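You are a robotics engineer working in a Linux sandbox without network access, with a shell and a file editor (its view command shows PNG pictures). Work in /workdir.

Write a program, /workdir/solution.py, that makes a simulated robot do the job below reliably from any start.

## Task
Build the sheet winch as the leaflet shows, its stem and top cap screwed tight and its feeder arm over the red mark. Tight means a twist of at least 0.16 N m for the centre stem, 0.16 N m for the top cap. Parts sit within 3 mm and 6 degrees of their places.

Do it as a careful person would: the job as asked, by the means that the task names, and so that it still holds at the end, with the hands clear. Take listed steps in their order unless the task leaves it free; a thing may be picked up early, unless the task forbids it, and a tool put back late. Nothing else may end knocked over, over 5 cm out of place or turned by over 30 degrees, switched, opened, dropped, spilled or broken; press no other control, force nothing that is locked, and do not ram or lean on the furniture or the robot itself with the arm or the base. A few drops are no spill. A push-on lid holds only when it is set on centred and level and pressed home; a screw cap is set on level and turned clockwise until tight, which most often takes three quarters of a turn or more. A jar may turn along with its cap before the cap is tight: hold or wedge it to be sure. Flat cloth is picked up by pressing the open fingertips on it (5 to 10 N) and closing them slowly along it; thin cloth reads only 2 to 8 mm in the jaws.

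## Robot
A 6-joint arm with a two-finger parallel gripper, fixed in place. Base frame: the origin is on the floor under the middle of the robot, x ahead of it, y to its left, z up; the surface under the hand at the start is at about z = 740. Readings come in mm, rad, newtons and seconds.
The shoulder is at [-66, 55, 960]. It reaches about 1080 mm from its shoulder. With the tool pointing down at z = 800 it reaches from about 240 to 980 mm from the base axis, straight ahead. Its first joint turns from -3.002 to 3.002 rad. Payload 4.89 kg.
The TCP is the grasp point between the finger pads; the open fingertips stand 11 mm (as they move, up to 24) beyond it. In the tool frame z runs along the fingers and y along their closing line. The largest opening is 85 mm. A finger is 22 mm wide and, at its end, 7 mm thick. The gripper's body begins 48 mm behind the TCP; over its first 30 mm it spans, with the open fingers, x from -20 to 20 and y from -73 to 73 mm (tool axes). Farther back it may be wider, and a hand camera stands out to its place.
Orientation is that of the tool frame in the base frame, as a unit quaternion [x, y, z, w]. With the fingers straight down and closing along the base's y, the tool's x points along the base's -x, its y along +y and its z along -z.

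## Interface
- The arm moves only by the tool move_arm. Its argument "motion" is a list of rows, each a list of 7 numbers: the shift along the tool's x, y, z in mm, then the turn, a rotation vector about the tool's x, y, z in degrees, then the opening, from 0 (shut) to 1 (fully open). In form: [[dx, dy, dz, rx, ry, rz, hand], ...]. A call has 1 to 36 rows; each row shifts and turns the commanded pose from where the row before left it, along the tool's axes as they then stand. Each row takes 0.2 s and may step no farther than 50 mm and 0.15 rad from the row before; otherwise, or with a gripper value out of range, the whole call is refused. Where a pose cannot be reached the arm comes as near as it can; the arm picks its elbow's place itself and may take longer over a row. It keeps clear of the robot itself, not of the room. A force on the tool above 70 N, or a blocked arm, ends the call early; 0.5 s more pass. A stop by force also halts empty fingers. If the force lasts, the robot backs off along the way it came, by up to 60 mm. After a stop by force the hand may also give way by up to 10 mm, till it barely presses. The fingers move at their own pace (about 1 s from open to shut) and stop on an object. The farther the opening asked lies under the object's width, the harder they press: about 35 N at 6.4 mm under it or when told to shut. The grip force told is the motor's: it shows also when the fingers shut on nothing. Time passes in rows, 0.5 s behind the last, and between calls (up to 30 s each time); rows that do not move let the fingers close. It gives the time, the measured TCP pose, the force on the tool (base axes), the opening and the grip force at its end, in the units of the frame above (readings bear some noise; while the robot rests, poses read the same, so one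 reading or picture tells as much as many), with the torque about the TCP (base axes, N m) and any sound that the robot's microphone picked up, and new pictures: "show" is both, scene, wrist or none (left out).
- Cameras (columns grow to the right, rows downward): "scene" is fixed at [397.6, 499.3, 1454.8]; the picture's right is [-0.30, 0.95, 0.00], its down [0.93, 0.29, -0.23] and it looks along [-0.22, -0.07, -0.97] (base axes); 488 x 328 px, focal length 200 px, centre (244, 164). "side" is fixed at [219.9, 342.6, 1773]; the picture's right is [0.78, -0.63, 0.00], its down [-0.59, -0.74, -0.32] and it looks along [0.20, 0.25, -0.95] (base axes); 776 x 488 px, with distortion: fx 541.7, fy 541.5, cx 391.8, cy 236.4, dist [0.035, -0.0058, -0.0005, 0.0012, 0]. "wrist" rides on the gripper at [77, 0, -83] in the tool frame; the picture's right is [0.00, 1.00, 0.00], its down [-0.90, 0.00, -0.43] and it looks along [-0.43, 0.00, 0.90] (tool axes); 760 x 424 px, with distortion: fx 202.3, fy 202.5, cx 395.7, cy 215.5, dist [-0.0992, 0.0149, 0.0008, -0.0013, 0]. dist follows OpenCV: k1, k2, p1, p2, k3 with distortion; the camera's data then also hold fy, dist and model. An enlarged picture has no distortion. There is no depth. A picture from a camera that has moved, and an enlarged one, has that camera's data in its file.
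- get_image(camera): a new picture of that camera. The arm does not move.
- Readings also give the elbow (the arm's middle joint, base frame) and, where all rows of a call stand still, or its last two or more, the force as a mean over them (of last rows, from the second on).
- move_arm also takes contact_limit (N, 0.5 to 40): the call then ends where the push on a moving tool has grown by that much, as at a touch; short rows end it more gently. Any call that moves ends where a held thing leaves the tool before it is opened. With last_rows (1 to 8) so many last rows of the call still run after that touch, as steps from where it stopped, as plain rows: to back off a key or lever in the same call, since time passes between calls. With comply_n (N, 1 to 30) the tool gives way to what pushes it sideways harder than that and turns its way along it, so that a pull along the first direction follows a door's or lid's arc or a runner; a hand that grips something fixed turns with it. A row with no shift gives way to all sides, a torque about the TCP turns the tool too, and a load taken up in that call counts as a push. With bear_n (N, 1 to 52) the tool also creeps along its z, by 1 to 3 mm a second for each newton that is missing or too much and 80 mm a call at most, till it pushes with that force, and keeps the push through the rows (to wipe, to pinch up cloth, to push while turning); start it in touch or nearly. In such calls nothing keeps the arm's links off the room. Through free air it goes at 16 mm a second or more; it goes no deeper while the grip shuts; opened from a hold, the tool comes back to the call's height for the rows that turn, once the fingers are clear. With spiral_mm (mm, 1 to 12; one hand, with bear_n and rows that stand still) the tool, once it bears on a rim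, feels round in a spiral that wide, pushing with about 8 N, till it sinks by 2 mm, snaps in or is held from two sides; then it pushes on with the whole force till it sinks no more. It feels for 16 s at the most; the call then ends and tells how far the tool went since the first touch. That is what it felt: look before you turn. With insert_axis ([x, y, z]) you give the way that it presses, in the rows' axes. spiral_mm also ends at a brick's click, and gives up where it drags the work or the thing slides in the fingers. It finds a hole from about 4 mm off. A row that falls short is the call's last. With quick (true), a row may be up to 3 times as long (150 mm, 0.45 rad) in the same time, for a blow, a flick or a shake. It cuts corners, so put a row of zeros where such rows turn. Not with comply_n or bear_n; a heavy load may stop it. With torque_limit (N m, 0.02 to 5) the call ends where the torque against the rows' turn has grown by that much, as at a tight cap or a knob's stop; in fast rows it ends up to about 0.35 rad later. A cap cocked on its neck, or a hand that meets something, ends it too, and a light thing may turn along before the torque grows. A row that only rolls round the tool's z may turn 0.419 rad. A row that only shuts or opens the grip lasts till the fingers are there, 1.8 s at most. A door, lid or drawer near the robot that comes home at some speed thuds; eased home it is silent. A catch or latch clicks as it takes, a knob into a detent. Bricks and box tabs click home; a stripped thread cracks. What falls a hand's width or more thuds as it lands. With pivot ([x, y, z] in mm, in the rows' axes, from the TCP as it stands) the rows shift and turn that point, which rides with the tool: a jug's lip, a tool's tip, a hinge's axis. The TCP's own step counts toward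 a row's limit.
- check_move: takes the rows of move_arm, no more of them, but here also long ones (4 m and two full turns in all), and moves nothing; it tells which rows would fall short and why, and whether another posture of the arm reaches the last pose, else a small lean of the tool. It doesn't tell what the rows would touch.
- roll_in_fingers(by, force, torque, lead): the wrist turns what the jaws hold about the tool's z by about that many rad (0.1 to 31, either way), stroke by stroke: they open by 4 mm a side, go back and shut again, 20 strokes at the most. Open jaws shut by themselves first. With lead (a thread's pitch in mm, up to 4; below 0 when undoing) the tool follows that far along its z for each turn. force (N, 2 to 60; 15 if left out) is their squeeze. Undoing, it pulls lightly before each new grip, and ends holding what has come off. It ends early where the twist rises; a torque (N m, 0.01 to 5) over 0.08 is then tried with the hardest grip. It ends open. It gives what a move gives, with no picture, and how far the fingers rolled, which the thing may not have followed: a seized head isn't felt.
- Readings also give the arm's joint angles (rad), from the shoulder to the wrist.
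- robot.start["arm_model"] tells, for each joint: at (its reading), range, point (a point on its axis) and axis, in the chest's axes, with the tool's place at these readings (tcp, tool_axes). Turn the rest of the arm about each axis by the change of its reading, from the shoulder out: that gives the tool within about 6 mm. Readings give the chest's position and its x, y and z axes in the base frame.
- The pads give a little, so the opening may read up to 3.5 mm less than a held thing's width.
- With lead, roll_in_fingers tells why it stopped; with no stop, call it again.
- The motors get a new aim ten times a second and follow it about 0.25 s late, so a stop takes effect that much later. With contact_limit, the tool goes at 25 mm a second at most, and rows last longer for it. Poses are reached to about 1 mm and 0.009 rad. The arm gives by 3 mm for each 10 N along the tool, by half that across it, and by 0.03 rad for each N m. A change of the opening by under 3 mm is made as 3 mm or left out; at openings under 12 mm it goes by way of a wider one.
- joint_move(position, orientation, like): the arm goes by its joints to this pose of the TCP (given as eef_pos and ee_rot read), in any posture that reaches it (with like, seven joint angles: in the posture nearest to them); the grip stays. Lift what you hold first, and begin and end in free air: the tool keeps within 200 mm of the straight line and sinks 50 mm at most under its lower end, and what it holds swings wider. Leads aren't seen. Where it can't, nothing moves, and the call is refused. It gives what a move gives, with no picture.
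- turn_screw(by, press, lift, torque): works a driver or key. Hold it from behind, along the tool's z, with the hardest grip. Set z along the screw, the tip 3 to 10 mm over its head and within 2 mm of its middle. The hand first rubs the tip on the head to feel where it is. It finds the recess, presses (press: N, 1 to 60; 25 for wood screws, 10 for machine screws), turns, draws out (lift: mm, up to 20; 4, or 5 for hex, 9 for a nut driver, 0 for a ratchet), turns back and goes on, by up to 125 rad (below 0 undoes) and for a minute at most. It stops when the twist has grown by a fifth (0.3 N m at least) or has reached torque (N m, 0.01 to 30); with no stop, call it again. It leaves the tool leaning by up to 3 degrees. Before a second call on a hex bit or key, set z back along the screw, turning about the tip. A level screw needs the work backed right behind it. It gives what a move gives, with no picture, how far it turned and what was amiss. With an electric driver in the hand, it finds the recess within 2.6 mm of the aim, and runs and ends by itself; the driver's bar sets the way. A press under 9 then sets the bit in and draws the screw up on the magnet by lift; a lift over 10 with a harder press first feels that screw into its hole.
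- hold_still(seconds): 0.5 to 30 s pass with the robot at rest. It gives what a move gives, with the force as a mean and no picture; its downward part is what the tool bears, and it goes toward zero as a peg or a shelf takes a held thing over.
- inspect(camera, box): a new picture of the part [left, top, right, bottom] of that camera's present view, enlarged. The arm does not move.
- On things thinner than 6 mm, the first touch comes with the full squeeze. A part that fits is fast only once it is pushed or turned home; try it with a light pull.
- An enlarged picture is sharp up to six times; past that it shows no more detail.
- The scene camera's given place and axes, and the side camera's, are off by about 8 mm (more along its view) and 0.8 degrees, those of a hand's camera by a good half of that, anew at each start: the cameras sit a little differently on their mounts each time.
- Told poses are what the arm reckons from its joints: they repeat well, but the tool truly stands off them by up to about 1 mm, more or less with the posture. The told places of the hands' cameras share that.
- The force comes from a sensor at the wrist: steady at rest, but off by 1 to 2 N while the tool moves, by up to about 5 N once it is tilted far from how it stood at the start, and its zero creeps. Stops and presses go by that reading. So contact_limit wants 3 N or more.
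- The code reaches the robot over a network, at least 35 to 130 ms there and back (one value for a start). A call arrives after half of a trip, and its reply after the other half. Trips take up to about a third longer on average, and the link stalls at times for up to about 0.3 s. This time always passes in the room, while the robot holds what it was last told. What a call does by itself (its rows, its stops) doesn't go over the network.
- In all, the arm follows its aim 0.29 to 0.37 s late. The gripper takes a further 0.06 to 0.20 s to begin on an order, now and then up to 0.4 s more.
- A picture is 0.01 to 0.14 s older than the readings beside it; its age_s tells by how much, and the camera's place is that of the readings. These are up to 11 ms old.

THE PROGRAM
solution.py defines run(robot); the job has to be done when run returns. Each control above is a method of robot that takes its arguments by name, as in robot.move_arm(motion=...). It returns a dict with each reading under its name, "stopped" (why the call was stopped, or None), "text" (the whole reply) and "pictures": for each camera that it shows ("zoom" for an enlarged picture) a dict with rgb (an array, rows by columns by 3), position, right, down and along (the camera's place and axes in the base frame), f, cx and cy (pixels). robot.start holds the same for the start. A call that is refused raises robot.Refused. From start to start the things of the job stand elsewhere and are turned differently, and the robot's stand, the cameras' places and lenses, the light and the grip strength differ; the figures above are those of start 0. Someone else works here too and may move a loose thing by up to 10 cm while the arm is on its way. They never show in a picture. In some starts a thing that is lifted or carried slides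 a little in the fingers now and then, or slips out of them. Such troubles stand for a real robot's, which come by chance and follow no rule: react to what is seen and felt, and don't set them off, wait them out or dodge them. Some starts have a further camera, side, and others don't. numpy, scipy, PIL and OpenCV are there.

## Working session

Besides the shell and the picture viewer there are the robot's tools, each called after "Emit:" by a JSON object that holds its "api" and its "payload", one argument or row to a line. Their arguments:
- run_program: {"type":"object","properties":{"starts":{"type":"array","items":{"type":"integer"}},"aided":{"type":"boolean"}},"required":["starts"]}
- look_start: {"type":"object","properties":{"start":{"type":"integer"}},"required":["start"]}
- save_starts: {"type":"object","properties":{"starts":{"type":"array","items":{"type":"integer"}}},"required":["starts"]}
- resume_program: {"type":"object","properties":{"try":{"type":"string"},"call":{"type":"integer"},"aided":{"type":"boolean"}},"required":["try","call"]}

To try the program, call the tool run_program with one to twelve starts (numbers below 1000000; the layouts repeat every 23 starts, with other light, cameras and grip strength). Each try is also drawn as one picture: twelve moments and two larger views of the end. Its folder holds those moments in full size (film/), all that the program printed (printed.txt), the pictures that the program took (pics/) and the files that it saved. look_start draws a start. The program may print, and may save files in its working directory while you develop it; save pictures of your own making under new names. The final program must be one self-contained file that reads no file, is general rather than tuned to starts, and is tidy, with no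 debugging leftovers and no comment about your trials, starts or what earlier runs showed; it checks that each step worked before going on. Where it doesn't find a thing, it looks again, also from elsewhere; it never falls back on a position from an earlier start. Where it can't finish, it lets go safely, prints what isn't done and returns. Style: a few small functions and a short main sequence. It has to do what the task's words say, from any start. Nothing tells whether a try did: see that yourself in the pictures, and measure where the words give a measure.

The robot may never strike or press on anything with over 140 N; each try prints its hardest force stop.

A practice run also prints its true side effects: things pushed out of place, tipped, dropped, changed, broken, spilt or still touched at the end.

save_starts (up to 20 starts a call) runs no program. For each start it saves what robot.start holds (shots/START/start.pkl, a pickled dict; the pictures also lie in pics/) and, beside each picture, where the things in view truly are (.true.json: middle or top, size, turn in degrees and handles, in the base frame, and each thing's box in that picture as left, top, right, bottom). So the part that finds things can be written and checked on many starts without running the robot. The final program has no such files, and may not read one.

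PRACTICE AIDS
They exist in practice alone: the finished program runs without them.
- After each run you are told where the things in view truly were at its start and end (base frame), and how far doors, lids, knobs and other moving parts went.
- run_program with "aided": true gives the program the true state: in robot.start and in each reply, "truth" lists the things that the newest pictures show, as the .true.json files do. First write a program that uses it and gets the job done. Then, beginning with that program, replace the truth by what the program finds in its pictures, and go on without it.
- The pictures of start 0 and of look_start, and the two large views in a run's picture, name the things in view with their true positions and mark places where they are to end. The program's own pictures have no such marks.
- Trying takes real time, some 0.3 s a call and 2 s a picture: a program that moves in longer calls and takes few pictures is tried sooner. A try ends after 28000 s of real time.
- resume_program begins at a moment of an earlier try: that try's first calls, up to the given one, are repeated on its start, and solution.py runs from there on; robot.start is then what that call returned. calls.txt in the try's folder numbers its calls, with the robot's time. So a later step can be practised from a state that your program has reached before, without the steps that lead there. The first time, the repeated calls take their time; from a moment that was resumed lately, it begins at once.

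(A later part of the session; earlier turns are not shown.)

```bash
cd /workdir && ls && wc -l src/*.py && cat src/a_geom.py src/b_arm.py src/c_view.py
```

```text
__pycache__
data
dev
pics
runs
shots
solution.py
src
src_v1
start0
   89 src/a_geom.py
  143 src/b_arm.py
  207 src/c_view.py
  137 src/d_parts.py
  240 src/e_bench.py
  148 src/f_plan.py
  167 src/g_look.py
  171 src/h_work.py
 1302 total
"""Builds the sheet winch with the wrist camera and the force sensor.

Lengths are in mm, angles in rad. A pose is a 4 x 4 matrix in the base frame.
A part's frame has its origin in the middle of its underside and z along its axis.
"""
import cv2
import numpy as np
from scipy.optimize import least_squares, linear_sum_assignment
from scipy.spatial import cKDTree
from scipy.spatial.transform import Rotation

TABLE = 740.0
UP = np.array([0.0, 0.0, 1.0])
FAR = 5000.0
GLEAM = 0.7
RAY = np.geomspace(1, 120, 30)


class Trouble(Exception):
    """A step did not work."""


# ---------------------------------------------------------------- geometry

def unit(v):
    return v / np.maximum(np.linalg.norm(v, axis=-1, keepdims=True), 1e-9)


def heading(angle):
    return np.stack([np.cos(angle), np.sin(angle), np.zeros_like(angle)], -1)


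def apart(first, second):
    """The level distance between points."""
    return np.linalg.norm((first - second)[..., :2], axis=-1)


def pose(shift=(0, 0, 0), turn=(0, 0, 0)):
    matrix = np.eye(4)
    matrix[:3, :3] = Rotation.from_rotvec(turn).as_matrix()
    matrix[:3, 3] = shift
    return matrix


def raised(frame, height):
    return pose(height * UP) @ frame


def carry(frame, points):
    """Points given in a frame, or in a stack of frames, in the frame's parent."""
    return points @ np.swapaxes(frame[..., :3, :3], -1, -2) + frame[..., None, :3, 3]


def step_between(first, second):
    """Shift and rotation vector that lead from one pose to the next, in the first one's axes."""
    step = np.linalg.inv(first) @ second
    return step[:3, 3], Rotation.from_matrix(step[:3, :3]).as_rotvec()


def circle(radius, height, centre=(0, 0)):
    count = int(np.clip(4 * radius, 32, 72))
    return radius * heading(np.linspace(0, 2 * np.pi, count + 1)) + [*centre, height]


def line(first, last, spacing=2.5):
    count = int(np.linalg.norm(np.subtract(last, first)) / spacing) + 2
    return np.linspace(first, last, count)


def pieces_of(points):
    return np.stack([points[:-1], points[1:]], 1)


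def normals(points, slope):
    """The normals of a turned surface at its points, from the normal of its section."""
    return unit(points * [1, 1, 0]) * slope[0] + slope[1] * UP


def box_edges(low, high):
    corners = [np.where(choice, high, low) for choice in np.ndindex(2, 2, 2)]
    return [line(a, b, 2) for a in corners for b in corners if (a != b).sum() == 1 and (a <= b).all()]


def grid(centre, half, cell):
    """Points of a level square, rows along y and columns along x."""
    marks = np.arange(-half, half + cell / 2, cell)
    return np.dstack([*np.meshgrid(marks, marks), np.zeros((len(marks),) * 2)]) + centre


# ---------------------------------------------------------------- the arm

FULL_STRETCH = 808.0
ROLL_LIMIT = 2.95


def linkage(tool):
    """For tool poses: the wrist's place, the last link's direction and the arm plane's normal."""
    wrist = tool[..., :3, 3] - 242 * tool[..., :3, 2]
    x, y = wrist[..., 0] - 60, wrist[..., 1]
    side = heading(np.arctan2(y, x) + np.arccos(np.minimum(134 / np.hypot(x, y), 1)))
    return wrist, unit(np.cross(tool[..., :3, 2], side)), side


def stretch(tool):
    wrist, link, side = linkage(tool)
    return np.linalg.norm(wrist - 100 * link - 134 * side - [60, 0, 960], axis=-1)


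def roll(tool):
    """The last joint's angle: zero with the camera toward the robot."""
    link = linkage(tool)[1]
    return np.arctan2((link * tool[..., :3, 1]).sum(-1), -(link * tool[..., :3, 0]).sum(-1))


def reachable(tool):
    return (260 < stretch(tool)) & (stretch(tool) < FULL_STRETCH) & (abs(roll(tool)) < ROLL_LIMIT)


def tool_pose(point, along, angle):
    """The tool pose with this direction and roll, drawn in toward the robot if out of reach."""
    tool = pose(point)
    tool[:3, 2] = unit(along)
    for _ in range(4):
        _, link, side = linkage(tool)
        tool[:3, 0], tool[:3, 1] = -link, np.cross(link, tool[:3, 2])
        tool[:3, 3] -= max(stretch(tool) - FULL_STRETCH, 0) * np.cross(side, UP)
    return tool @ pose(turn=angle * UP)


def facing(point, direction):
    """The tool pointing down, with the camera as nearly in this direction from it as the wrist allows."""
    tool = pose(point)
    tool[:3, :3] = np.column_stack([direction, np.cross(-UP, direction), -UP])
    return tool_pose(point, -UP, np.clip(roll(tool), -ROLL_LIMIT, ROLL_LIMIT))


def at_height(tool, height):
    return tool_pose([*tool[:2, 3], height], tool[:3, 2], roll(tool))


def path(first, last, step=45.0):
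    """Poses along a straight line, close enough together to be rows of a move."""
    ends = [np.r_[tool[:3, 3], tool[:3, 2], roll(tool)] for tool in (first, last)]
    count = 1
    while True:
        tools = [tool_pose(v[:3], v[3:6], v[6]) for v in np.linspace(*ends, count + 1)[1:-1]] + [last]
        steps = np.linalg.norm([step_between(a, b) for a, b in zip([first] + tools, tools)], axis=2)
        excess = (steps / [step, 0.14]).max()
        if excess <= 1:
            return tools
        if count > 300:
            raise Trouble("the arm has no way to its next pose")
        count = int(np.ceil(count * excess))


def tip_depth(opening):
    """How far the fingertips stand beyond the TCP."""
    return np.interp(opening, [25, 35, 45, 55, 65, 75, 85], [24.4, 23.4, 22, 20.3, 17.8, 14.9, 11.2])


class Arm:
    """The robot, with its commanded pose (aim) and its measured pose (tool)."""

    def __init__(self, robot):
        self.robot = robot
        self.read(robot.start)
        self.aim, self.opening = self.tool, min(self.width, 85.0)
        self.mount, self.load = np.zeros(6), None
        self.lens = View(robot.start["pictures"]["wrist"], self.mount, self.tool)

    def read(self, reply):
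        self.tool = pose(reply["eef_pos"], Rotation.from_quat(reply["ee_rot"]).as_rotvec())
        self.width, self.force = reply["gripper_width"], np.array(reply["ft_force"])
        return reply["stopped"]

    def follow(self, tools, **options):
        """Runs through the poses and comes to rest. Tells whether something stopped the arm."""
        tools = list(tools) + [tools[-1]] * (not options)
        steps = [step_between(a, b) for a, b in zip([self.aim] + tools, tools)]
        rows = [[*shift.tolist(), *np.degrees(turn).tolist(), self.opening / 85] for shift, turn in steps]
        for first in range(0, len(rows), 36):
            stopped = self.read(self.robot.move_arm(motion=rows[first:first + 36], **options))
            self.aim = tools[:first + 36][-1]
            if stopped or np.linalg.norm((self.aim - self.tool)[:3, 3]) > 15:
                self.aim = self.tool
                return True
        return False

    def go(self, *goals, step=45.0):
        tools = [tool for a, b in zip((self.aim,) + goals, goals) for tool in path(a, b, step)]
        if self.follow(tools):
            raise Trouble("the arm was stopped on its way")

    def feel(self, shift, force=5.0, step=4.0):
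        """Moves gently by the shift. Tells whether it touched something."""
        start = self.aim
        touched = self.follow(path(start, pose(shift) @ start, step), contact_limit=force)
        if touched:
            self.aim = pose(unit(shift) * (unit(shift) @ (self.tool - start)[:3, 3])) @ start
        return touched

    def settle(self, goal, point):
        """Goes to the goal and takes out the error that the readings show at a point of the tool frame."""
        self.go(goal)
        for _ in range(4):
            shift, turn = carry(goal - self.tool, point[None])[0], step_between(self.tool, goal)[1]
            if np.hypot(*shift[:2]) < 0.45 and abs(shift[2]) < 1 and np.linalg.norm(turn) < 0.012:
                break
            if np.linalg.norm(turn) >= 0.012:
                self.go(self.aim @ pose(step_between(self.tool, goal)[0], turn))
            else:
                self.go(pose(0.7 * shift) @ self.aim)
            self.aim = goal

    def holds(self):
        return self.width > self.opening + 4

    def grip(self, opening):
        self.opening = float(np.clip(opening, 0, 85))
        self.read(self.robot.move_arm(motion=[[0, 0, 0, 0, 0, 0, self.opening / 85]]))

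    def look(self, point, span):
        """An enlarged wrist picture that shows about span mm all round the point."""
        local = carry(self.lens.tool @ np.linalg.inv(self.tool), np.array([point]))
        size = np.array(self.lens.rgb.shape[1::-1])
        zoom = np.clip(size[1] * np.linalg.norm(local - self.lens.eye) / (2 * span * self.lens.focal), 1, 6)
        half = size / zoom / 2
        middle = np.clip(self.lens.project(local)[0], half, size - half)
        box = [int(v) for v in (*(middle - half), *(middle + half))]
        return View(self.robot.inspect(camera="wrist", box=box)["pictures"]["zoom"], self.mount, self.tool, point)


# ---------------------------------------------------------------- pictures

def edge_field(rgb):
    """Per pixel: the edge direction as a doubled angle (two numbers), and the squared contrast."""
    smooth = cv2.GaussianBlur(rgb, (0, 0), 1.0)
    gx, gy = (cv2.Sobel(smooth, cv2.CV_32F, *order, scale=1 / 8) for order in ((1, 0), (0, 1)))
    xx, xy, yy = (cv2.transform(a * b, np.ones((1, 3))) for a, b in ((gx, gx), (gx, gy), (gy, gy)))
    return np.dstack([xx - yy, 2 * xy, xx + yy])


def doubled(vectors):
    x, y = np.moveaxis(unit(vectors), -1, 0)
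    return np.stack([x * x - y * y, 2 * x * y], -1)


def sample(image, pixels):
    return cv2.remap(image, pixels.astype(np.float32), None, cv2.INTER_LINEAR, borderMode=cv2.BORDER_REPLICATE)


class View:
    """A wrist picture, with the camera's told pose and a correction (mount) to it."""

    def __init__(self, picture, mount, tool, target=None):
        axes = np.array([picture["right"], picture["down"], picture["along"]]).T
        self.told = pose(picture["position"], Rotation.from_matrix(axes).as_rotvec())
        self.eye, self.mount, self.tool, self.target = self.told[:3, 3], mount, tool, target
        self.focal, self.centre = picture["f"], np.array([picture["cx"], picture["cy"]])
        self.bend = picture.get("dist")
        self.rgb = np.asarray(picture["rgb"], np.float32)
        self.smooth, self.edges = cv2.GaussianBlur(self.rgb, (0, 0), 1.0), edge_field(self.rgb)
        self.grain = max(np.sqrt(np.median(self.edges[..., 2])), 0.3)
        self.depth = np.full(self.rgb.shape[:2], FAR, np.float32)

    def project(self, points):
        camera = self.told @ pose(self.mount[:3], self.mount[3:])
        local = (points - camera[:3, 3]) @ camera[:3, :3]
        flat = np.clip(local[..., :2] / np.maximum(local[..., 2:], 1), -4, 4)
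        if self.bend is not None:
            squared = (flat ** 2).sum(-1, keepdims=True)
            flat = flat * (1 + self.bend[0] * squared + self.bend[1] * squared ** 2)
        return self.centre + self.focal * flat

    def shows(self, points):
        column, row = np.moveaxis(self.project(points), -1, 0)
        return (2 < column) & (column < self.rgb.shape[1] - 3) & (2 < row) & (row < self.rgb.shape[0] - 3)

    def colours(self, points):
        return sample(self.smooth, self.project(points))

    def onto(self, level, points):
        """Where the lines of sight through the points meet a level plane."""
        return self.eye + (points - self.eye) * (level - self.eye[2]) / (points - self.eye)[..., 2:]

    def cover(self, cloud):
        """Notes how far away known things are in each pixel."""
        cloud = cloud[self.shows(cloud)]
        self.depth[:] = FAR
        columns, rows = self.project(cloud).round().astype(int).T
        np.minimum.at(self.depth, (rows, columns), np.linalg.norm(cloud - self.eye, axis=1))
        size = int(3 * self.focal / np.linalg.norm(self.target - self.eye))
        self.depth = cv2.erode(self.depth, cv2.getStructuringElement(cv2.MORPH_ELLIPSE, (2 * size + 1,) * 2))

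    def hides(self, points):
        return sample(self.depth, self.project(points)[None].round())[0] < np.linalg.norm(points - self.eye, axis=1) - 5


class Shape:
    """A turned part: its section as (radius, height) corners, further edges as polylines, and boxes on it.

    Steel mirrors the table wherever it doesn't face up, and shows hardly any edges there.
    """

    def __init__(self, section, lines=(), boxes=(), steel=False):
        self.section, self.boxes, self.steel = np.array(section, float), np.array(boxes, float), steel
        self.radius, self.height = self.section.max(0)
        self.floor = self.section[:, 1].min()
        self.sides = list(zip(self.section, np.roll(self.section, -1, 0)))
        self.slopes = [unit(b - a)[::-1] * [1, -1] for a, b in self.sides]
        lines = list(lines) + [edge for low, high in self.boxes for edge in box_edges(low, high)]
        rims = [(circle(*corner), (self.slopes[k - 1], self.slopes[k])) for k, corner in enumerate(self.section) if corner[0]]
        rims += [(points, ((0, 1), (0, -1))) for points in lines]
        self.pieces = np.concatenate([pieces_of(points) for points, _ in rims])
        self.faces = np.concatenate([np.stack([normals(points[1:], slope) for slope in pair], 1) for points, pair in rims])
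        self.cloud = np.concatenate([circle(*rim) for a, b in self.sides if a[0] or b[0] for rim in line(a, b, 5)] + lines)
        self.solid = np.zeros((700, 400), np.uint8)
        cv2.fillPoly(self.solid, [np.int32(np.round(4 * (self.section - [0, self.floor - 1])))], 1)
        self.solid = cv2.erode(self.solid, np.ones((3, 3)))

    def contains(self, points):
        rows = np.clip(4 * (points[..., 2] - self.floor + 1), 0, 699).round().astype(int)
        columns = np.clip(4 * np.hypot(points[..., 0], points[..., 1]), 0, 399).round().astype(int)
        inside = self.solid[rows, columns] > 0
        for low, high in self.boxes:
            inside |= ((low + 0.25 < points) & (points < high - 0.25)).all(-1)
        return inside

    def in_sight(self, points, eye):
        """Which of its points the part itself does not hide from an eye, all in the part's frame."""
        return ~self.contains(points[:, None] + unit(eye - points)[:, None] * RAY[:, None]).any(1)

    def edges(self, frame, eye):
        """The short edge pieces that an eye sees, in the part's frame, and how much each one counts."""
        eye = carry(np.linalg.inv(frame), eye[None])[0]
        bright = unit(unit(eye) + frame[2, :3])
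        pieces, weights = [self.pieces], [np.where(self.steel & ((self.faces @ bright).max(1) < 0.8), 0.2, 1)]
        for (r0, z0), (r1, z1) in self.sides:
            if r0 == r1 and z1 - z0 > 3 and np.hypot(*eye[:2]) > 2 * r0:
                outline = np.arctan2(eye[1], eye[0]), np.arccos(r0 / np.hypot(*eye[:2])), 0.2 if self.steel else 1
                gleam = np.arctan2(bright[1], bright[0]), GLEAM, 1
                for middle, spread, weight in (outline, gleam)[:1 + (self.steel and abs(bright[2]) < 0.5)]:
                    for foot in r0 * heading(np.array([middle - spread, middle + spread])):
                        pieces.append(pieces_of(line(foot + z0 * UP, foot + z1 * UP)))
                        weights.append(np.full(len(pieces[-1]), weight))
        pieces = np.concatenate(pieces)
        weights = np.concatenate(weights) * np.linalg.norm(np.cross(pieces[:, 1] - pieces[:, 0], unit(eye)), axis=1)
        seen = self.in_sight(pieces.mean(1), eye)
        return pieces[seen], weights[seen] / weights[seen].sum()


def edge_offsets(view, ends, window):
    """For edge pieces in pixels: their normals, and how far along these the picture has an edge."""
    across = unit(ends[:, 1] - ends[:, 0])[:, ::-1] * [1, -1]
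    marks = np.linspace(-2, 2, 41) * window
    field = sample(view.edges, ends.mean(1)[:, None] + marks[:, None] * across[:, None])
    contrast = np.sqrt(np.maximum((field[..., :2] * doubled(across)[:, None]).sum(-1), 0))
    inner = contrast[:, 1:-1]
    peaks = (inner >= contrast[:, :-2]) & (inner > contrast[:, 2:]) & (inner > 3 * view.grain)
    merit = peaks * np.sqrt(inner) * np.exp(-0.5 * (marks[1:-1] / window) ** 2)
    return across, np.where(merit.max(1) > 0, marks[1:-1][merit.argmax(1)], FAR)


def refine(shape, frame, views, doubt, windows=(2.0, 1.0, 1.0, 0.5, 0.5), axes=np.eye(3)):
    """Fits a shape's edges to pictures. Gives its pose and the share of its edges that were found.

    doubt says how far the pose may be off, along and about the axes; where it is 0, it stays.
    """
    basis = np.diag(doubt)[np.array(doubt) > 0]
    middle = carry(frame, np.array([shape.height / 2 * UP]))[0]

    def moved(state):
        change = state @ basis
        return pose(middle + axes @ change[:3], axes @ change[3:]) @ pose(-middle) @ frame

    state = np.zeros(len(basis))
    for window in windows:
        slopes, gaps, found, due = [np.eye(len(basis))], [-state], 0, 0
        frames = [moved(state + nudge) for nudge in 0.01 * np.eye(len(basis) + 1, len(basis), -1)]
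        for view in views:
            pieces, shares = shape.edges(frames[0], view.eye)
            starts = carry(frames[0], pieces[:, 0])
            ends = view.project(carry(np.array(frames)[:, None], pieces))
            scale = view.focal / np.linalg.norm(view.eye - middle)
            width = max(window * scale, 1.2)
            across, offsets = edge_offsets(view, ends[0], width)
            hidden = view.hides(starts)
            offsets[hidden | ~view.shows(starts)] = FAR
            weights = (offsets < FAR) * np.sqrt(shares * len(shares) / (1 + (2 * offsets / width) ** 2)) / width
            slopes.append((((ends[1:] - ends[0]).mean(2) * across).sum(-1) * weights).T / 0.01)
            gaps.append(offsets * weights)
            found += shares @ (abs(offsets) < max(0.3 * scale, 1.0))
            due += max(shares @ ~hidden, 0.4)
        state = state + np.linalg.lstsq(np.concatenate(slopes), np.concatenate(gaps), rcond=None)[0]
    return moved(state), found / due


class Plan:
    """A picture redrawn on a level square, in which patterns of edges and coloured spots are looked for."""

    def __init__(self, view, middle, half, cell, has_colour):
        self.points, self.cell = grid(middle, half, cell), cell
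        rgb, shown = view.colours(self.points), view.shows(self.points)
        field = edge_field(rgb)
        self.field = field[..., :2] / (field[..., 2:] + (3 * view.grain) ** 2) * shown[..., None]
        self.coloured = (has_colour(rgb) & shown).astype(np.float32)

    def correlate(self, image, points, weights):
        cells = np.round(points[:, :2] / self.cell).astype(int)
        size = abs(cells).max()
        kernel = np.zeros((2 * size + 1, 2 * size + 1), np.float32)
        np.add.at(kernel, tuple(cells.T[::-1] + size), weights)
        return cv2.filter2D(image, -1, kernel, borderType=cv2.BORDER_CONSTANT)

    def fit(self, pieces, shares, spots):
        """How well a pattern fits when it is shifted to each of the points."""
        across = -doubled((pieces[:, 1] - pieces[:, 0])[:, :2]) * shares[:, None] / shares.sum()
        edges = sum(self.correlate(self.field[..., k], pieces.mean(1), across[:, k]) for k in (0, 1))
        return edges * self.correlate(self.coloured, spots, 1 / len(spots)) ** 2


def peaks(image, least, most):
    """The places of an image's highest peaks."""
    places = np.argwhere((image == cv2.dilate(image, np.ones((11, 11)))) & (image > least))
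    return sorted(map(tuple, places), key=lambda place: -image[place])[:most]


def match(view, patterns, has_colour, half, cell):
    """Where level patterns of (edge pieces, their shares, coloured spots) fit a picture: shifts and pattern numbers."""
    plan = Plan(view, view.onto(patterns[0][2][:, 2].mean(), view.target), half, cell, has_colour)
    if plan.coloured.sum() * cell ** 2 < 30:
        return []
    left, top, width, height = cv2.boundingRect(cv2.dilate(np.uint8(plan.coloured), np.ones((15, 15))))
    crop = np.s_[top:top + height, left:left + width]
    plan.points, plan.field, plan.coloured = plan.points[crop], plan.field[crop], plan.coloured[crop]
    fits = np.array([plan.fit(*pattern) for pattern in patterns])
    return [(plan.points[peak] * [1, 1, 0], fits[:, peak[0], peak[1]].argmax()) for peak in peaks(fits.max(0), 0.2, 6)]
```

```bash
cd /workdir && cat src/d_parts.py src/e_bench.py
```

```text
# ---------------------------------------------------------------- the parts

# Against the white base plate: the least and the most of log(red / green), log(blue / green) and log(green).
COLOURS = {
    "steel": [(-0.11, -0.1, -1.0), (0.07, 0.14, 1.0)],
    "grey": [(-0.11, -0.11, -3.0), (0.1, 0.14, 1.0)],
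    "black": [(-0.11, -0.18, -3.0), (0.15, 0.15, -0.8)],
    "white": [(-0.11, -0.1, -0.3), (0.07, 0.14, 1.0)],
    "brass": [(0.0, -1.4, -1.6), (0.55, -0.45, 1.0)],
    "wood": [(0.12, -0.52, -1.8), (0.45, -0.2, 0.3)],
    "red": [(0.5, -0.45, -1.6), (1.4, 0.25, 1.0)],
    "table": [(-0.33, 0.1, -1.5), (-0.11, 0.33, 0.3)],
    "blue": [(-0.75, 0.35, -1.5), (-0.28, 0.85, 0.5)],
}


def is_colour(name, white, rgb):
    glare = np.clip((rgb.min(-1, keepdims=True) - 200) / 50, 0, 1)
    shade = np.log((rgb + 1) / (white + glare * (white[1] - white)))
    return cv2.inRange(cv2.transform(shade, np.array([[1.0, -1, 0], [0, -1, 1], [0, 1, 0]])), *COLOURS[name]) > 0


class Kind(Shape):
    """A kind of part. The fingertips take it at height grip, where it is width wide.

    Its top shows the first of its colours at the radius face, the rest of it the last one.
    It rests on a level surface at one of its tilts, in degrees; as a rule at the first, and lift above the table.
    """

    def __init__(self, name, section, colours, face, width, grip, tilts, lift=0, reversible=False, **details):
        super().__init__(section, **details)
        self.name, self.colours, self.width, self.grip, self.tilts = name, colours.split(), width, grip, tilts
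        self.hue = "grey" if len(self.colours) > 1 else colours
        self.reversible, self.keyed = reversible, len(self.boxes) > 0
        self.flip = pose(self.height * UP, [np.pi, 0, 0])
        self.waist = (grip if self.height > 100 else 0, self.height)
        self.reach = np.linalg.norm(self.cloud - self.height / 2 * UP, axis=1).max()
        self.rest = raised(self.tilted(tilts[0]), TABLE + lift)
        self.face = np.concatenate([circle(face, self.height)] + [
            line([low[0], 0, high[2]], [high[0] - 3, 0, high[2]], 0.4) for low, high in self.boxes[:1]])
        bands = [(self.face, (0, 1))]
        bands += [(circle(*rim), slope) for (a, b), slope in zip(self.sides, self.slopes) if np.hypot(*(a - b)) > 3
                  for rim in pieces_of(line(a, b, 6)).mean(1) if rim[0] > 0 and rim[1] < self.height]
        self.skin = np.concatenate([points for points, _ in bands])
        self.normals = np.concatenate([normals(*band) for band in bands])
        points = np.random.default_rng(0).uniform(self.cloud.min(0), self.cloud.max(0), (1500, 3))
        self.core = points[self.contains(points)]

    def lays(self):
        """The tilts to put the part down at, the best first. A flat part tips over from the steep ones."""
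        if self.height > 4 * self.radius:
            return [max(self.tilts)]
        return [0, 35, 60, 70, 180] if self.height < self.radius / 2 else list(self.tilts)

    def tilted(self, tilt, spin=0):
        """The part standing on the origin, spun about its axis and tilted by so many degrees."""
        turn = pose(turn=[0, np.radians(tilt), 0]) @ pose(-self.height / 2 * UP, np.radians(spin) * UP)
        return raised(turn, -carry(turn, self.cloud)[:, 2].min())

    def attitudes(self, resting):
        """The ways that the part may rest, or else lean on something, standing on the origin."""
        count = int(np.clip(1.2 * self.reach, 24, 60))
        tilts = self.tilts if resting else range(0, 91 if self.reversible else 181, 15)
        return [pose(turn=angle * UP) @ self.tilted(tilt, spin) for tilt in tilts
                for spin in ((90, 270) if tilt == 90 else (0,) if resting else (0, 180))[:1 + self.keyed]
                for angle in np.arange(count if tilt % 180 or self.keyed else 1) * 2 * np.pi / count]

    def middle(self, frame):
        return frame[:3, 3] + self.height / 2 * frame[:3, 2]

    def grounded(self, frame, eye):
        """The pose moved along the line of sight till the part is on the table, if it nearly is."""
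        gap, sight = carry(frame, self.cloud)[:, 2].min() - TABLE, eye - self.middle(frame)
        return pose(-gap * sight / sight[2]) @ frame if -8 < gap < 2.8 else frame

    def grasp(self, frame, tool):
        """The tool's pose in the part's frame; a reversible part is held by its top."""
        grasp = np.linalg.inv(frame) @ tool
        return np.where(self.reversible & (grasp[..., 2:3, 2:3] > 0), self.flip @ grasp, grasp)

    def lit(self, frame, eye):
        """Which points of the skin an eye sees facing up, so that they show the part's colour."""
        eye = carry(np.linalg.inv(frame), eye[None])[0]
        facing_up = self.normals @ unit(unit(eye) + frame[2, :3])
        chosen = np.flatnonzero(facing_up > 0.65)
        chosen = chosen[self.in_sight(self.skin[chosen], eye)]
        return chosen[facing_up[chosen] > facing_up[chosen].max(initial=0) - 0.13]

    def spots(self, frame):
        """Points that show the part's colour from above, when it rests as usual."""
        return carry(frame, self.face if frame[2, 2] > 0.7 else line(2 * UP, (self.height - 2) * UP))

    def pattern(self, frame):
        """The edges near the part's coloured spots as they look from above, their shares, and those spots."""
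        (pieces, shares), spots = self.edges(frame, FAR * UP), self.spots(frame)
        near = abs(carry(frame, pieces[:, 0])[:, 2] - spots[:, 2].mean()) < (3.5 if frame[2, 2] > 0.99 else 15)
        return carry(frame, pieces[near]), shares[near], spots


def ring(hole, mouth, outside, height):
    chamfer = mouth - hole
    return [(mouth, 0), (outside, 0), (outside, height), (mouth, height), (hole, height - chamfer), (hole, chamfer)]


DISC = Shape([(0, -15), (54.9, -15), (54.9, 0), (7.8, 0), (7.8, 12.7), (0, 12.7)],
             [circle(6.73, 0, (side, 0)) for side in (-29.54, 29.54)])
PLATE = grid(-15 * UP, 80, 4).reshape(-1, 3)
SHEET = np.array([(x, y, 0) for x in range(-210, 211, 7) for y in range(0, 290, 7)])
PIN = Kind("gear pin", [(0, 0), (4.85, 0), (6.05, 1.1), (6.05, 27.9), (4.85, 29), (0, 29)],
           "steel grey", 3, 12, 14, (0, 90), reversible=True, steel=True)
GEAR = Kind("gear", ring(6.55, 7.3, 12.25, 14), "brass", 9.8, 28.5, 2.5, (0, 90), reversible=True)
STEM = Kind("centre stem", [(9.2, 0), (13.2, 0), (13.2, 20), (23.9, 20), (23.9, 25.8), (13.2, 25.8), (13.2, 118.8),
                            (11.5, 118.8), (11.5, 126), (9.2, 126)], "brass", 10.4, 26.4, 52, (96.2, 0))
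SHAFT = Kind("main shaft", [(0, 0), (8.5, 0), (8.5, 115.3), (11.4, 115.3), (11.4, 126.3), (10.65, 127), (0, 127)],
             "black grey", 5, 22.8, 116, (0, 88.6), lift=4, steel=True)
WASHER = Kind("drum washer", ring(14.15, 15, 23.5, 4), "white grey", 19, 47, 0.5, (0,), lift=14, reversible=True)
BEARING = Kind("bearing", [(14.85, 0), (18.85, 0), (18.85, 20), (14.85, 20)], "black grey", 16.8, 37.7, 5, (0, 90),
               reversible=True, lines=[circle(18.85, 3.5), circle(18.85, 16.5)])
SPACER = Kind("red spacer", ring(14.1, 14.9, 18.2, 12), "red", 16.5, 36.4, 2, (0, 90), reversible=True)
DRUM = Kind("drum", [(49, 0), (52.1, 0), (52.1, 19), (28.1, 47), (28.1, 87), (20.1, 87), (20.1, 109.2), (19.05, 110),
                     (14.5, 110), (14.5, 30), (49, 16)], "steel grey", 16.8, 40, 90, (0, 109.5), steel=True)
LOWER_JAW = Kind("lower jaw", [(21.5, 0), (35.05, 0), (35.05, 6.1), (21.7, 9), (20.65, 8), (20.65, 0.8)],
                 "black", 28, 70, 1, (0, 180))
STRIPPER = Kind("stripper ring", ring(20.6, 21.4, 25.8, 6), "brass", 23.5, 51.6, 1, (0,), reversible=True)
UPPER_JAW = Kind("upper jaw", [(21.6, 0), (31, 0), (35.1, 3), (35.1, 9), (34.15, 10), (21.6, 10), (20.7, 9), (20.7, 1)],
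                 "blue", 28, 70, 2, (0, 180))
FEEDER = Kind("feeder arm", ring(14.1, 14.95, 23.65, 7.5), "steel grey", 19, 47.3, 0, (-19, 180, 90), steel=True,
              boxes=[[(22.7, -6.65, 0), (43, 6.65, 7.5)], [(40, -7, -21.5), (44.3, 7, 0)]])
CAP = Kind("top cap", ring(12.65, 13.45, 22.1, 19), "steel black", 17.5, 44, 4, (0, 90, 180),
           lines=[circle(14.95, 19), circle(20.15, 19)])

# The leaflet's steps: each part's seat, along the line of the pin holes and above the base's disc.
STEPS = [(PIN, 29.54, -10), (PIN, -29.54, -10), (GEAR, 29.54, 0), (GEAR, -29.54, 0), (STEM, 0, 0), (SHAFT, 0, 13),
         (WASHER, 0, 26), (BEARING, 0, 30), (SPACER, 0, 50), (BEARING, 0, 62), (DRUM, 0, 1), (LOWER_JAW, 0, 88),
         (STRIPPER, 0, 97), (UPPER_JAW, 0, 103), (FEEDER, 0, 113), (CAP, 0, 120.5)]


# ---------------------------------------------------------------- what is on the bench

class Part:
    """The part for a step of the leaflet: its seat, and its pose (frame) while it lies at a known place.

    At entry above the seat it is just clear of what it goes on. At the bumps, the fingers failed to get hold of it.
    """

    def __init__(self, kind, seat, below):
        self.kind, self.seat, self.frame = kind, seat, None
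        self.entry = below[apart(below, seat[:3, 3]) < kind.radius, 2].max() - seat[2, 3] + 4
        self.fitted, self.tight, self.bumps = False, False, np.zeros((0, 3))

    def is_seated(self, slack):
        """Whether the part is on its seat, or no more than slack above it."""
        shift, upright = self.kind.middle(self.frame) - self.kind.middle(self.seat), self.frame[2, 2]
        turned = self.kind.keyed and self.frame[:3, 0] @ self.seat[:3, 0] < np.cos(0.08)
        level = (abs(upright) if self.kind.reversible else upright) > np.cos(0.12)
        return level and not turned and np.hypot(*shift[:2]) < 3 and -4 < shift[2] < slack


class Bench:
    """What is known of the bench: the base, the fixed things and the parts."""

    def __init__(self, base, white):
        self.base, self.white, self.parts = base, white, []
        self.outline, self.leaflet, self.blocks = None, None, np.zeros((0, 3))
        below = carry(base, DISC.cloud)
        for kind, offset, height in STEPS:
            self.parts.append(Part(kind, base @ pose([offset, 0, height], -np.pi / 2 * UP), below))
            below = np.concatenate([below, carry(self.parts[-1].seat, kind.cloud)])

    def known(self, but=None):
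        return [(part.kind, part.frame) for part in self.parts if part.frame is not None and part is not but]

    def missing(self):
        return [part for part in self.parts if part.frame is None]

    def solids(self, but=None):
        """Points over the base and the parts, but for one."""
        clouds = [carry(frame, kind.cloud) for kind, frame in [(DISC, self.base)] + self.known(but)]
        return np.concatenate(clouds + [carry(self.base, PLATE)])

    def cloud(self, but=None):
        """Points over everything on the bench, but for one part and a block that it lies on."""
        clouds = [self.solids(but), self.blocks]
        if but and but.frame[2, 3] > TABLE + 12 and abs(but.frame[2, 2]) > 0.99:
            clouds[1] = self.blocks[apart(self.blocks, but.frame[:3, 3]) > 36]
        if self.leaflet is not None:
            clouds.append(carry(self.leaflet, SHEET))
        return np.concatenate(clouds)

    def map_fixed_things(self, views):
        """Finds the table's outline, the wooden blocks and the leaning leaflet."""
        points = carry(self.base, grid(-10 * UP, 660, 3))
        shown, colours = np.array([view.shows(points) for view in views]), [view.colours(points) for view in views]
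        table, wood, paper = (np.array([is_colour(name, self.white, rgb) for rgb in colours]) & shown
                              for name in ("table", "wood", "white"))
        self.outline = cv2.convexHull(np.float32(points[largest_patch(table.any(0))][:, :2]))
        blocks = cv2.morphologyEx(np.uint8(wood.sum(0) > 0.6 * shown.sum(0)), cv2.MORPH_OPEN, np.ones((4, 4)))
        self.blocks = np.concatenate([points[blocks > 0] + lift * UP for lift in (-6, 2, 10)])
        sheet = points[largest_patch(paper.any(0) & (apart(points, self.base[:3, 3]) > 125))]
        if len(sheet) > 3500:
            self.leaflet = leaning_sheet(sheet, self.base)

    def on_table(self, point, margin=10):
        """Whether a point is over the part of the table that the arm may reach."""
        return np.hypot(*point[:2]) < 1100 and cv2.pointPolygonTest(self.outline, point[:2].tolist(), True) > margin

    def on_leaflet(self, point, eye):
        """Whether an eye that looks toward the point has the leaflet before it."""
        if self.leaflet is None:
            return False
        point, eye = carry(np.linalg.inv(self.leaflet), np.array([point, eye]))
        crossing = eye + (point - eye) * eye[2] / (eye[2] - point[2])
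        return point[2] < eye[2] and abs(crossing[0]) < 215 and crossing[1] > 0

    def clashes(self, kind, frame):
        """Whether a part at this pose would be inside something else."""
        core = carry(frame, kind.core)
        local = carry(np.linalg.inv(self.base), core)
        inside = (local[:, 2] < np.where(abs(local[:, :2]).max(1) < 79, -16, -25)) | DISC.contains(local)
        if self.leaflet is not None:
            x, _, z = carry(np.linalg.inv(self.leaflet), core).T
            inside |= (abs(x) < 205) & (z < -5)
        for other, place in self.known():
            inside |= other.contains(carry(np.linalg.inv(place), core))
        return inside.mean() > 0.15

    def is_colour(self, name):
        return lambda rgb: is_colour(name, self.white, rgb)

    def colour_share(self, kind, frame, views):
        """The share of the part's upper side that has the right colour in the pictures."""
        spots, right = carry(frame, kind.skin), []
        for view in views:
            top, rest = (self.is_colour(kind.colours[k])(view.colours(spots[None]))[0] for k in (0, -1))
            fits = np.where(np.arange(len(spots)) < len(kind.face), top, rest) & view.shows(spots)
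            lit = kind.lit(frame, view.eye)
            right.extend(fits[lit][~view.hides(spots)[lit]])
        return sum(right) / max(len(right), 10)

    def score(self, kind, frame, views, swing=0.02, reach=2):
        """Fits a part near a pose. Gives how well edges and colour agree, and the fitted pose."""
        windows = [window for window in (4, 3, 2, 2, 1, 1, 0.5, 0.5) if window <= reach]
        frame, share = refine(kind, frame, views, [reach] * 3 + [swing, swing, 0.15], windows)
        return share * self.colour_share(kind, frame, views) ** 2, kind.grounded(frame, views[0].eye)

    def sightings(self, kind, view):
        """Every likely pose of a kind of part that rests as usual, with its score."""
        upright = kind.tilts[0] == 0
        turns = [pose(turn=np.radians(angle) * UP) @ kind.rest for angle in range(0, 360, 360 if upright else 6)]
        patterns = [kind.pattern(turn) for turn in turns]
        for shift, which in match(view, patterns, self.is_colour(kind.colours[0]), 330, 1.25 if upright else 2):
            frame = pose(shift) @ turns[which]
            starts = [frame @ pose(slide * UP) for slide in ((0, -6, 6, -12, 12) if frame[2, 2] < 0.7 else (0,))]
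            score, frame = best(self.score(kind, start, [view], 0.01 if upright else 0.08, 4 - upright) for start in starts)
            if self.on_table(kind.middle(frame)) and not self.clashes(kind, frame):
                yield score * (0.7 if self.on_leaflet(kind.spots(frame).mean(0), view.eye) else 1), frame

    def guesses(self, kind, views, place, resting):
        """Poses of a part that lies any way round near a place, the likeliest first."""
        cell, level, anchor = np.clip(kind.reach / 25, 1, 2), place[2] + 10, place + 8 * UP
        feet = np.array([grid(place + lift * UP, 45, cell) for lift in range(-8, 24, 3)])
        plans = [Plan(view, view.onto(level, anchor), 2 * kind.reach + 55, cell, self.is_colour(kind.hue)) for view in views]
        cells = [(view.onto(level, np.concatenate(feet)) - plan.points[0, 0])[..., :2] / cell
                 for view, plan in zip(views, plans)]
        found = []
        for attitude in kind.attitudes(resting):
            frame, fit = pose(anchor) @ attitude, np.zeros(feet.shape[:3], np.float32)
            for view, plan, lookup in zip(views, plans, cells):
                pieces, shares = kind.edges(frame, view.eye)
                pieces, spots = (view.onto(level, carry(frame, points)) - view.onto(level, anchor)
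                                 for points in (pieces, kind.skin[kind.lit(frame, view.eye)]))
                if len(spots):
                    fit = fit + sample(plan.fit(pieces, shares, spots), lookup).reshape(fit.shape)
            for row, column in peaks(fit.max(0), 0.1, 3):
                lift = fit[:, row, column].argmax()
                found.append((fit[lift, row, column], pose(feet[lift, row, column]) @ attitude))
        return [frame for _, frame in sorted(found, key=lambda guess: -guess[0])]

    def identify(self, kind, views, place, expected):
        """The score and pose of a part that is as expected, or else lies any way round near a place."""
        for view in views:
            view.cover(self.solids())
        fits = [(0, None)]
        if expected is not None:
            score, frame = best(self.score(kind, raised(expected, lift), views) for lift in (0, 4, 8))
            fits.append((1.6 * score, frame))
            if score > 0.45:
                return fits[-1]
        for resting in (True, False):
            starts = self.guesses(kind, views, place, resting)[:12]
            starts += [frame for _, frame in self.sightings(kind, views[0])] if resting else []
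            for start in starts:
                score, frame = self.score(kind, start, views, 0 if resting else 0.15, 3)
                if not self.clashes(kind, frame):
                    fits.append((score * (1.25 if resting else 1), frame))
            if best(fits)[0] > 0.7:
                break
        return best(fits)

    def strays(self, kind, views):
        """Places where the pictures show a patch of this kind's colour and no known thing, the likeliest first."""
        found = []
        for view in views:
            view.cover(self.solids())
            points = grid(view.onto(TABLE + 8, view.target), 330, 1.5)
            unknown = view.shows(points) & (sample(view.depth, view.project(points).round()) == FAR)
            patches = cv2.morphologyEx(np.uint8(self.is_colour(kind.hue)(view.colours(points)) & unknown), cv2.MORPH_OPEN, np.ones((2, 2)))
            count, labels = cv2.connectedComponents(cv2.dilate(patches, np.ones((5, 5))))
            for patch in (points[(labels == label) & (patches > 0)] for label in range(1, count)):
                size = np.log(len(patch) * 1.5 ** 2 / kind.reach ** 2)
                if size > -2 and self.on_table(patch.mean(0)) and not self.on_leaflet(patch.mean(0), view.eye):
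                    found.append((abs(size - 0.3), patch.mean(0) - 8 * UP))
        places = []
        for _, place in sorted(found, key=lambda stray: stray[0]):
            if all(apart(place, other) > 30 for other, _ in places):
                places.append((place, None))
        return places

    def search(self, parts, views):
        """Gives these parts the best sightings of their kinds, each at a place of its own."""
        for view in views:
            view.cover(self.solids())
        found = [(score, (kind, frame)) for kind in {part.kind for part in parts} for view in views
                 for score, frame in self.sightings(kind, view)
                 if score > 0.3 and not any(overlap((kind, frame), other) for other in self.known())]
        places, claims = [], {}
        for score, thing in sorted(found, key=lambda sighting: -sighting[0]):
            if not any(overlap(thing, place) for place in places):
                places.append(thing)
            claims.setdefault((thing[0], [overlap(thing, place) for place in places].index(True)), (score, thing[1]))
        offers = [[claims.get((part.kind, k), (0, None)) for k in range(len(places))] for part in parts]
        scores = np.array([[score for score, _ in row] for row in offers], ndmin=2)
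        for row, column in zip(*linear_sum_assignment(scores, maximize=True)):
            parts[row].frame = offers[row][column][1]

    def refresh(self, view):
        """Brings the loose parts in the middle of a picture up to date, and looks in it for those that have gone."""
        gone = []
        for part in self.parts:
            if part.fitted or part.frame is None or apart(part.kind.middle(part.frame), view.target) > 110:
                continue
            view.cover(self.solids(but=part))
            spots = part.kind.spots(part.frame)
            if view.shows(spots).all() and view.hides(spots).mean() < 0.3:
                score, frame = self.score(part.kind, part.frame, [view])
                part.frame = frame if score > 0.2 else None
                gone += [part] * (part.frame is None)
        self.search(gone, [view])


def best(fits):
    return max(fits, key=lambda fit: fit[0])


def overlap(first, second):
    return apart(first[0].middle(first[1]), second[0].middle(second[1])) < max(first[0].radius, second[0].radius)


def largest_patch(mask):
    _, labels, sizes, _ = cv2.connectedComponentsWithStats(cv2.morphologyEx(np.uint8(mask), cv2.MORPH_CLOSE, np.ones((3, 3))))
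    return labels == 1 + np.argmax([*sizes[1:, 4], 0])


def leaning_sheet(points, base):
    """The leaflet's pose, from its outline on the table: origin in the middle of its lower edge, y up the sheet."""
    def front(angle):
        depth = points @ heading(angle)
        return points[depth < np.percentile(depth, 1) + 10]

    away = np.arctan2(*(points.mean(0) - base[:3, 3])[1::-1])
    angle = max(away + np.radians(np.arange(-50, 50, 0.5)), key=lambda each: len(front(each)))
    turn = pose(turn=(angle - np.pi / 2) * UP)
    edge = carry(np.linalg.inv(turn), front(angle))
    middle = [np.percentile(edge[:, 0], [1, 99]).mean(), np.percentile(edge[:, 1], 10), TABLE]
    return turn @ pose(middle, [np.radians(72), 0, 0])
```

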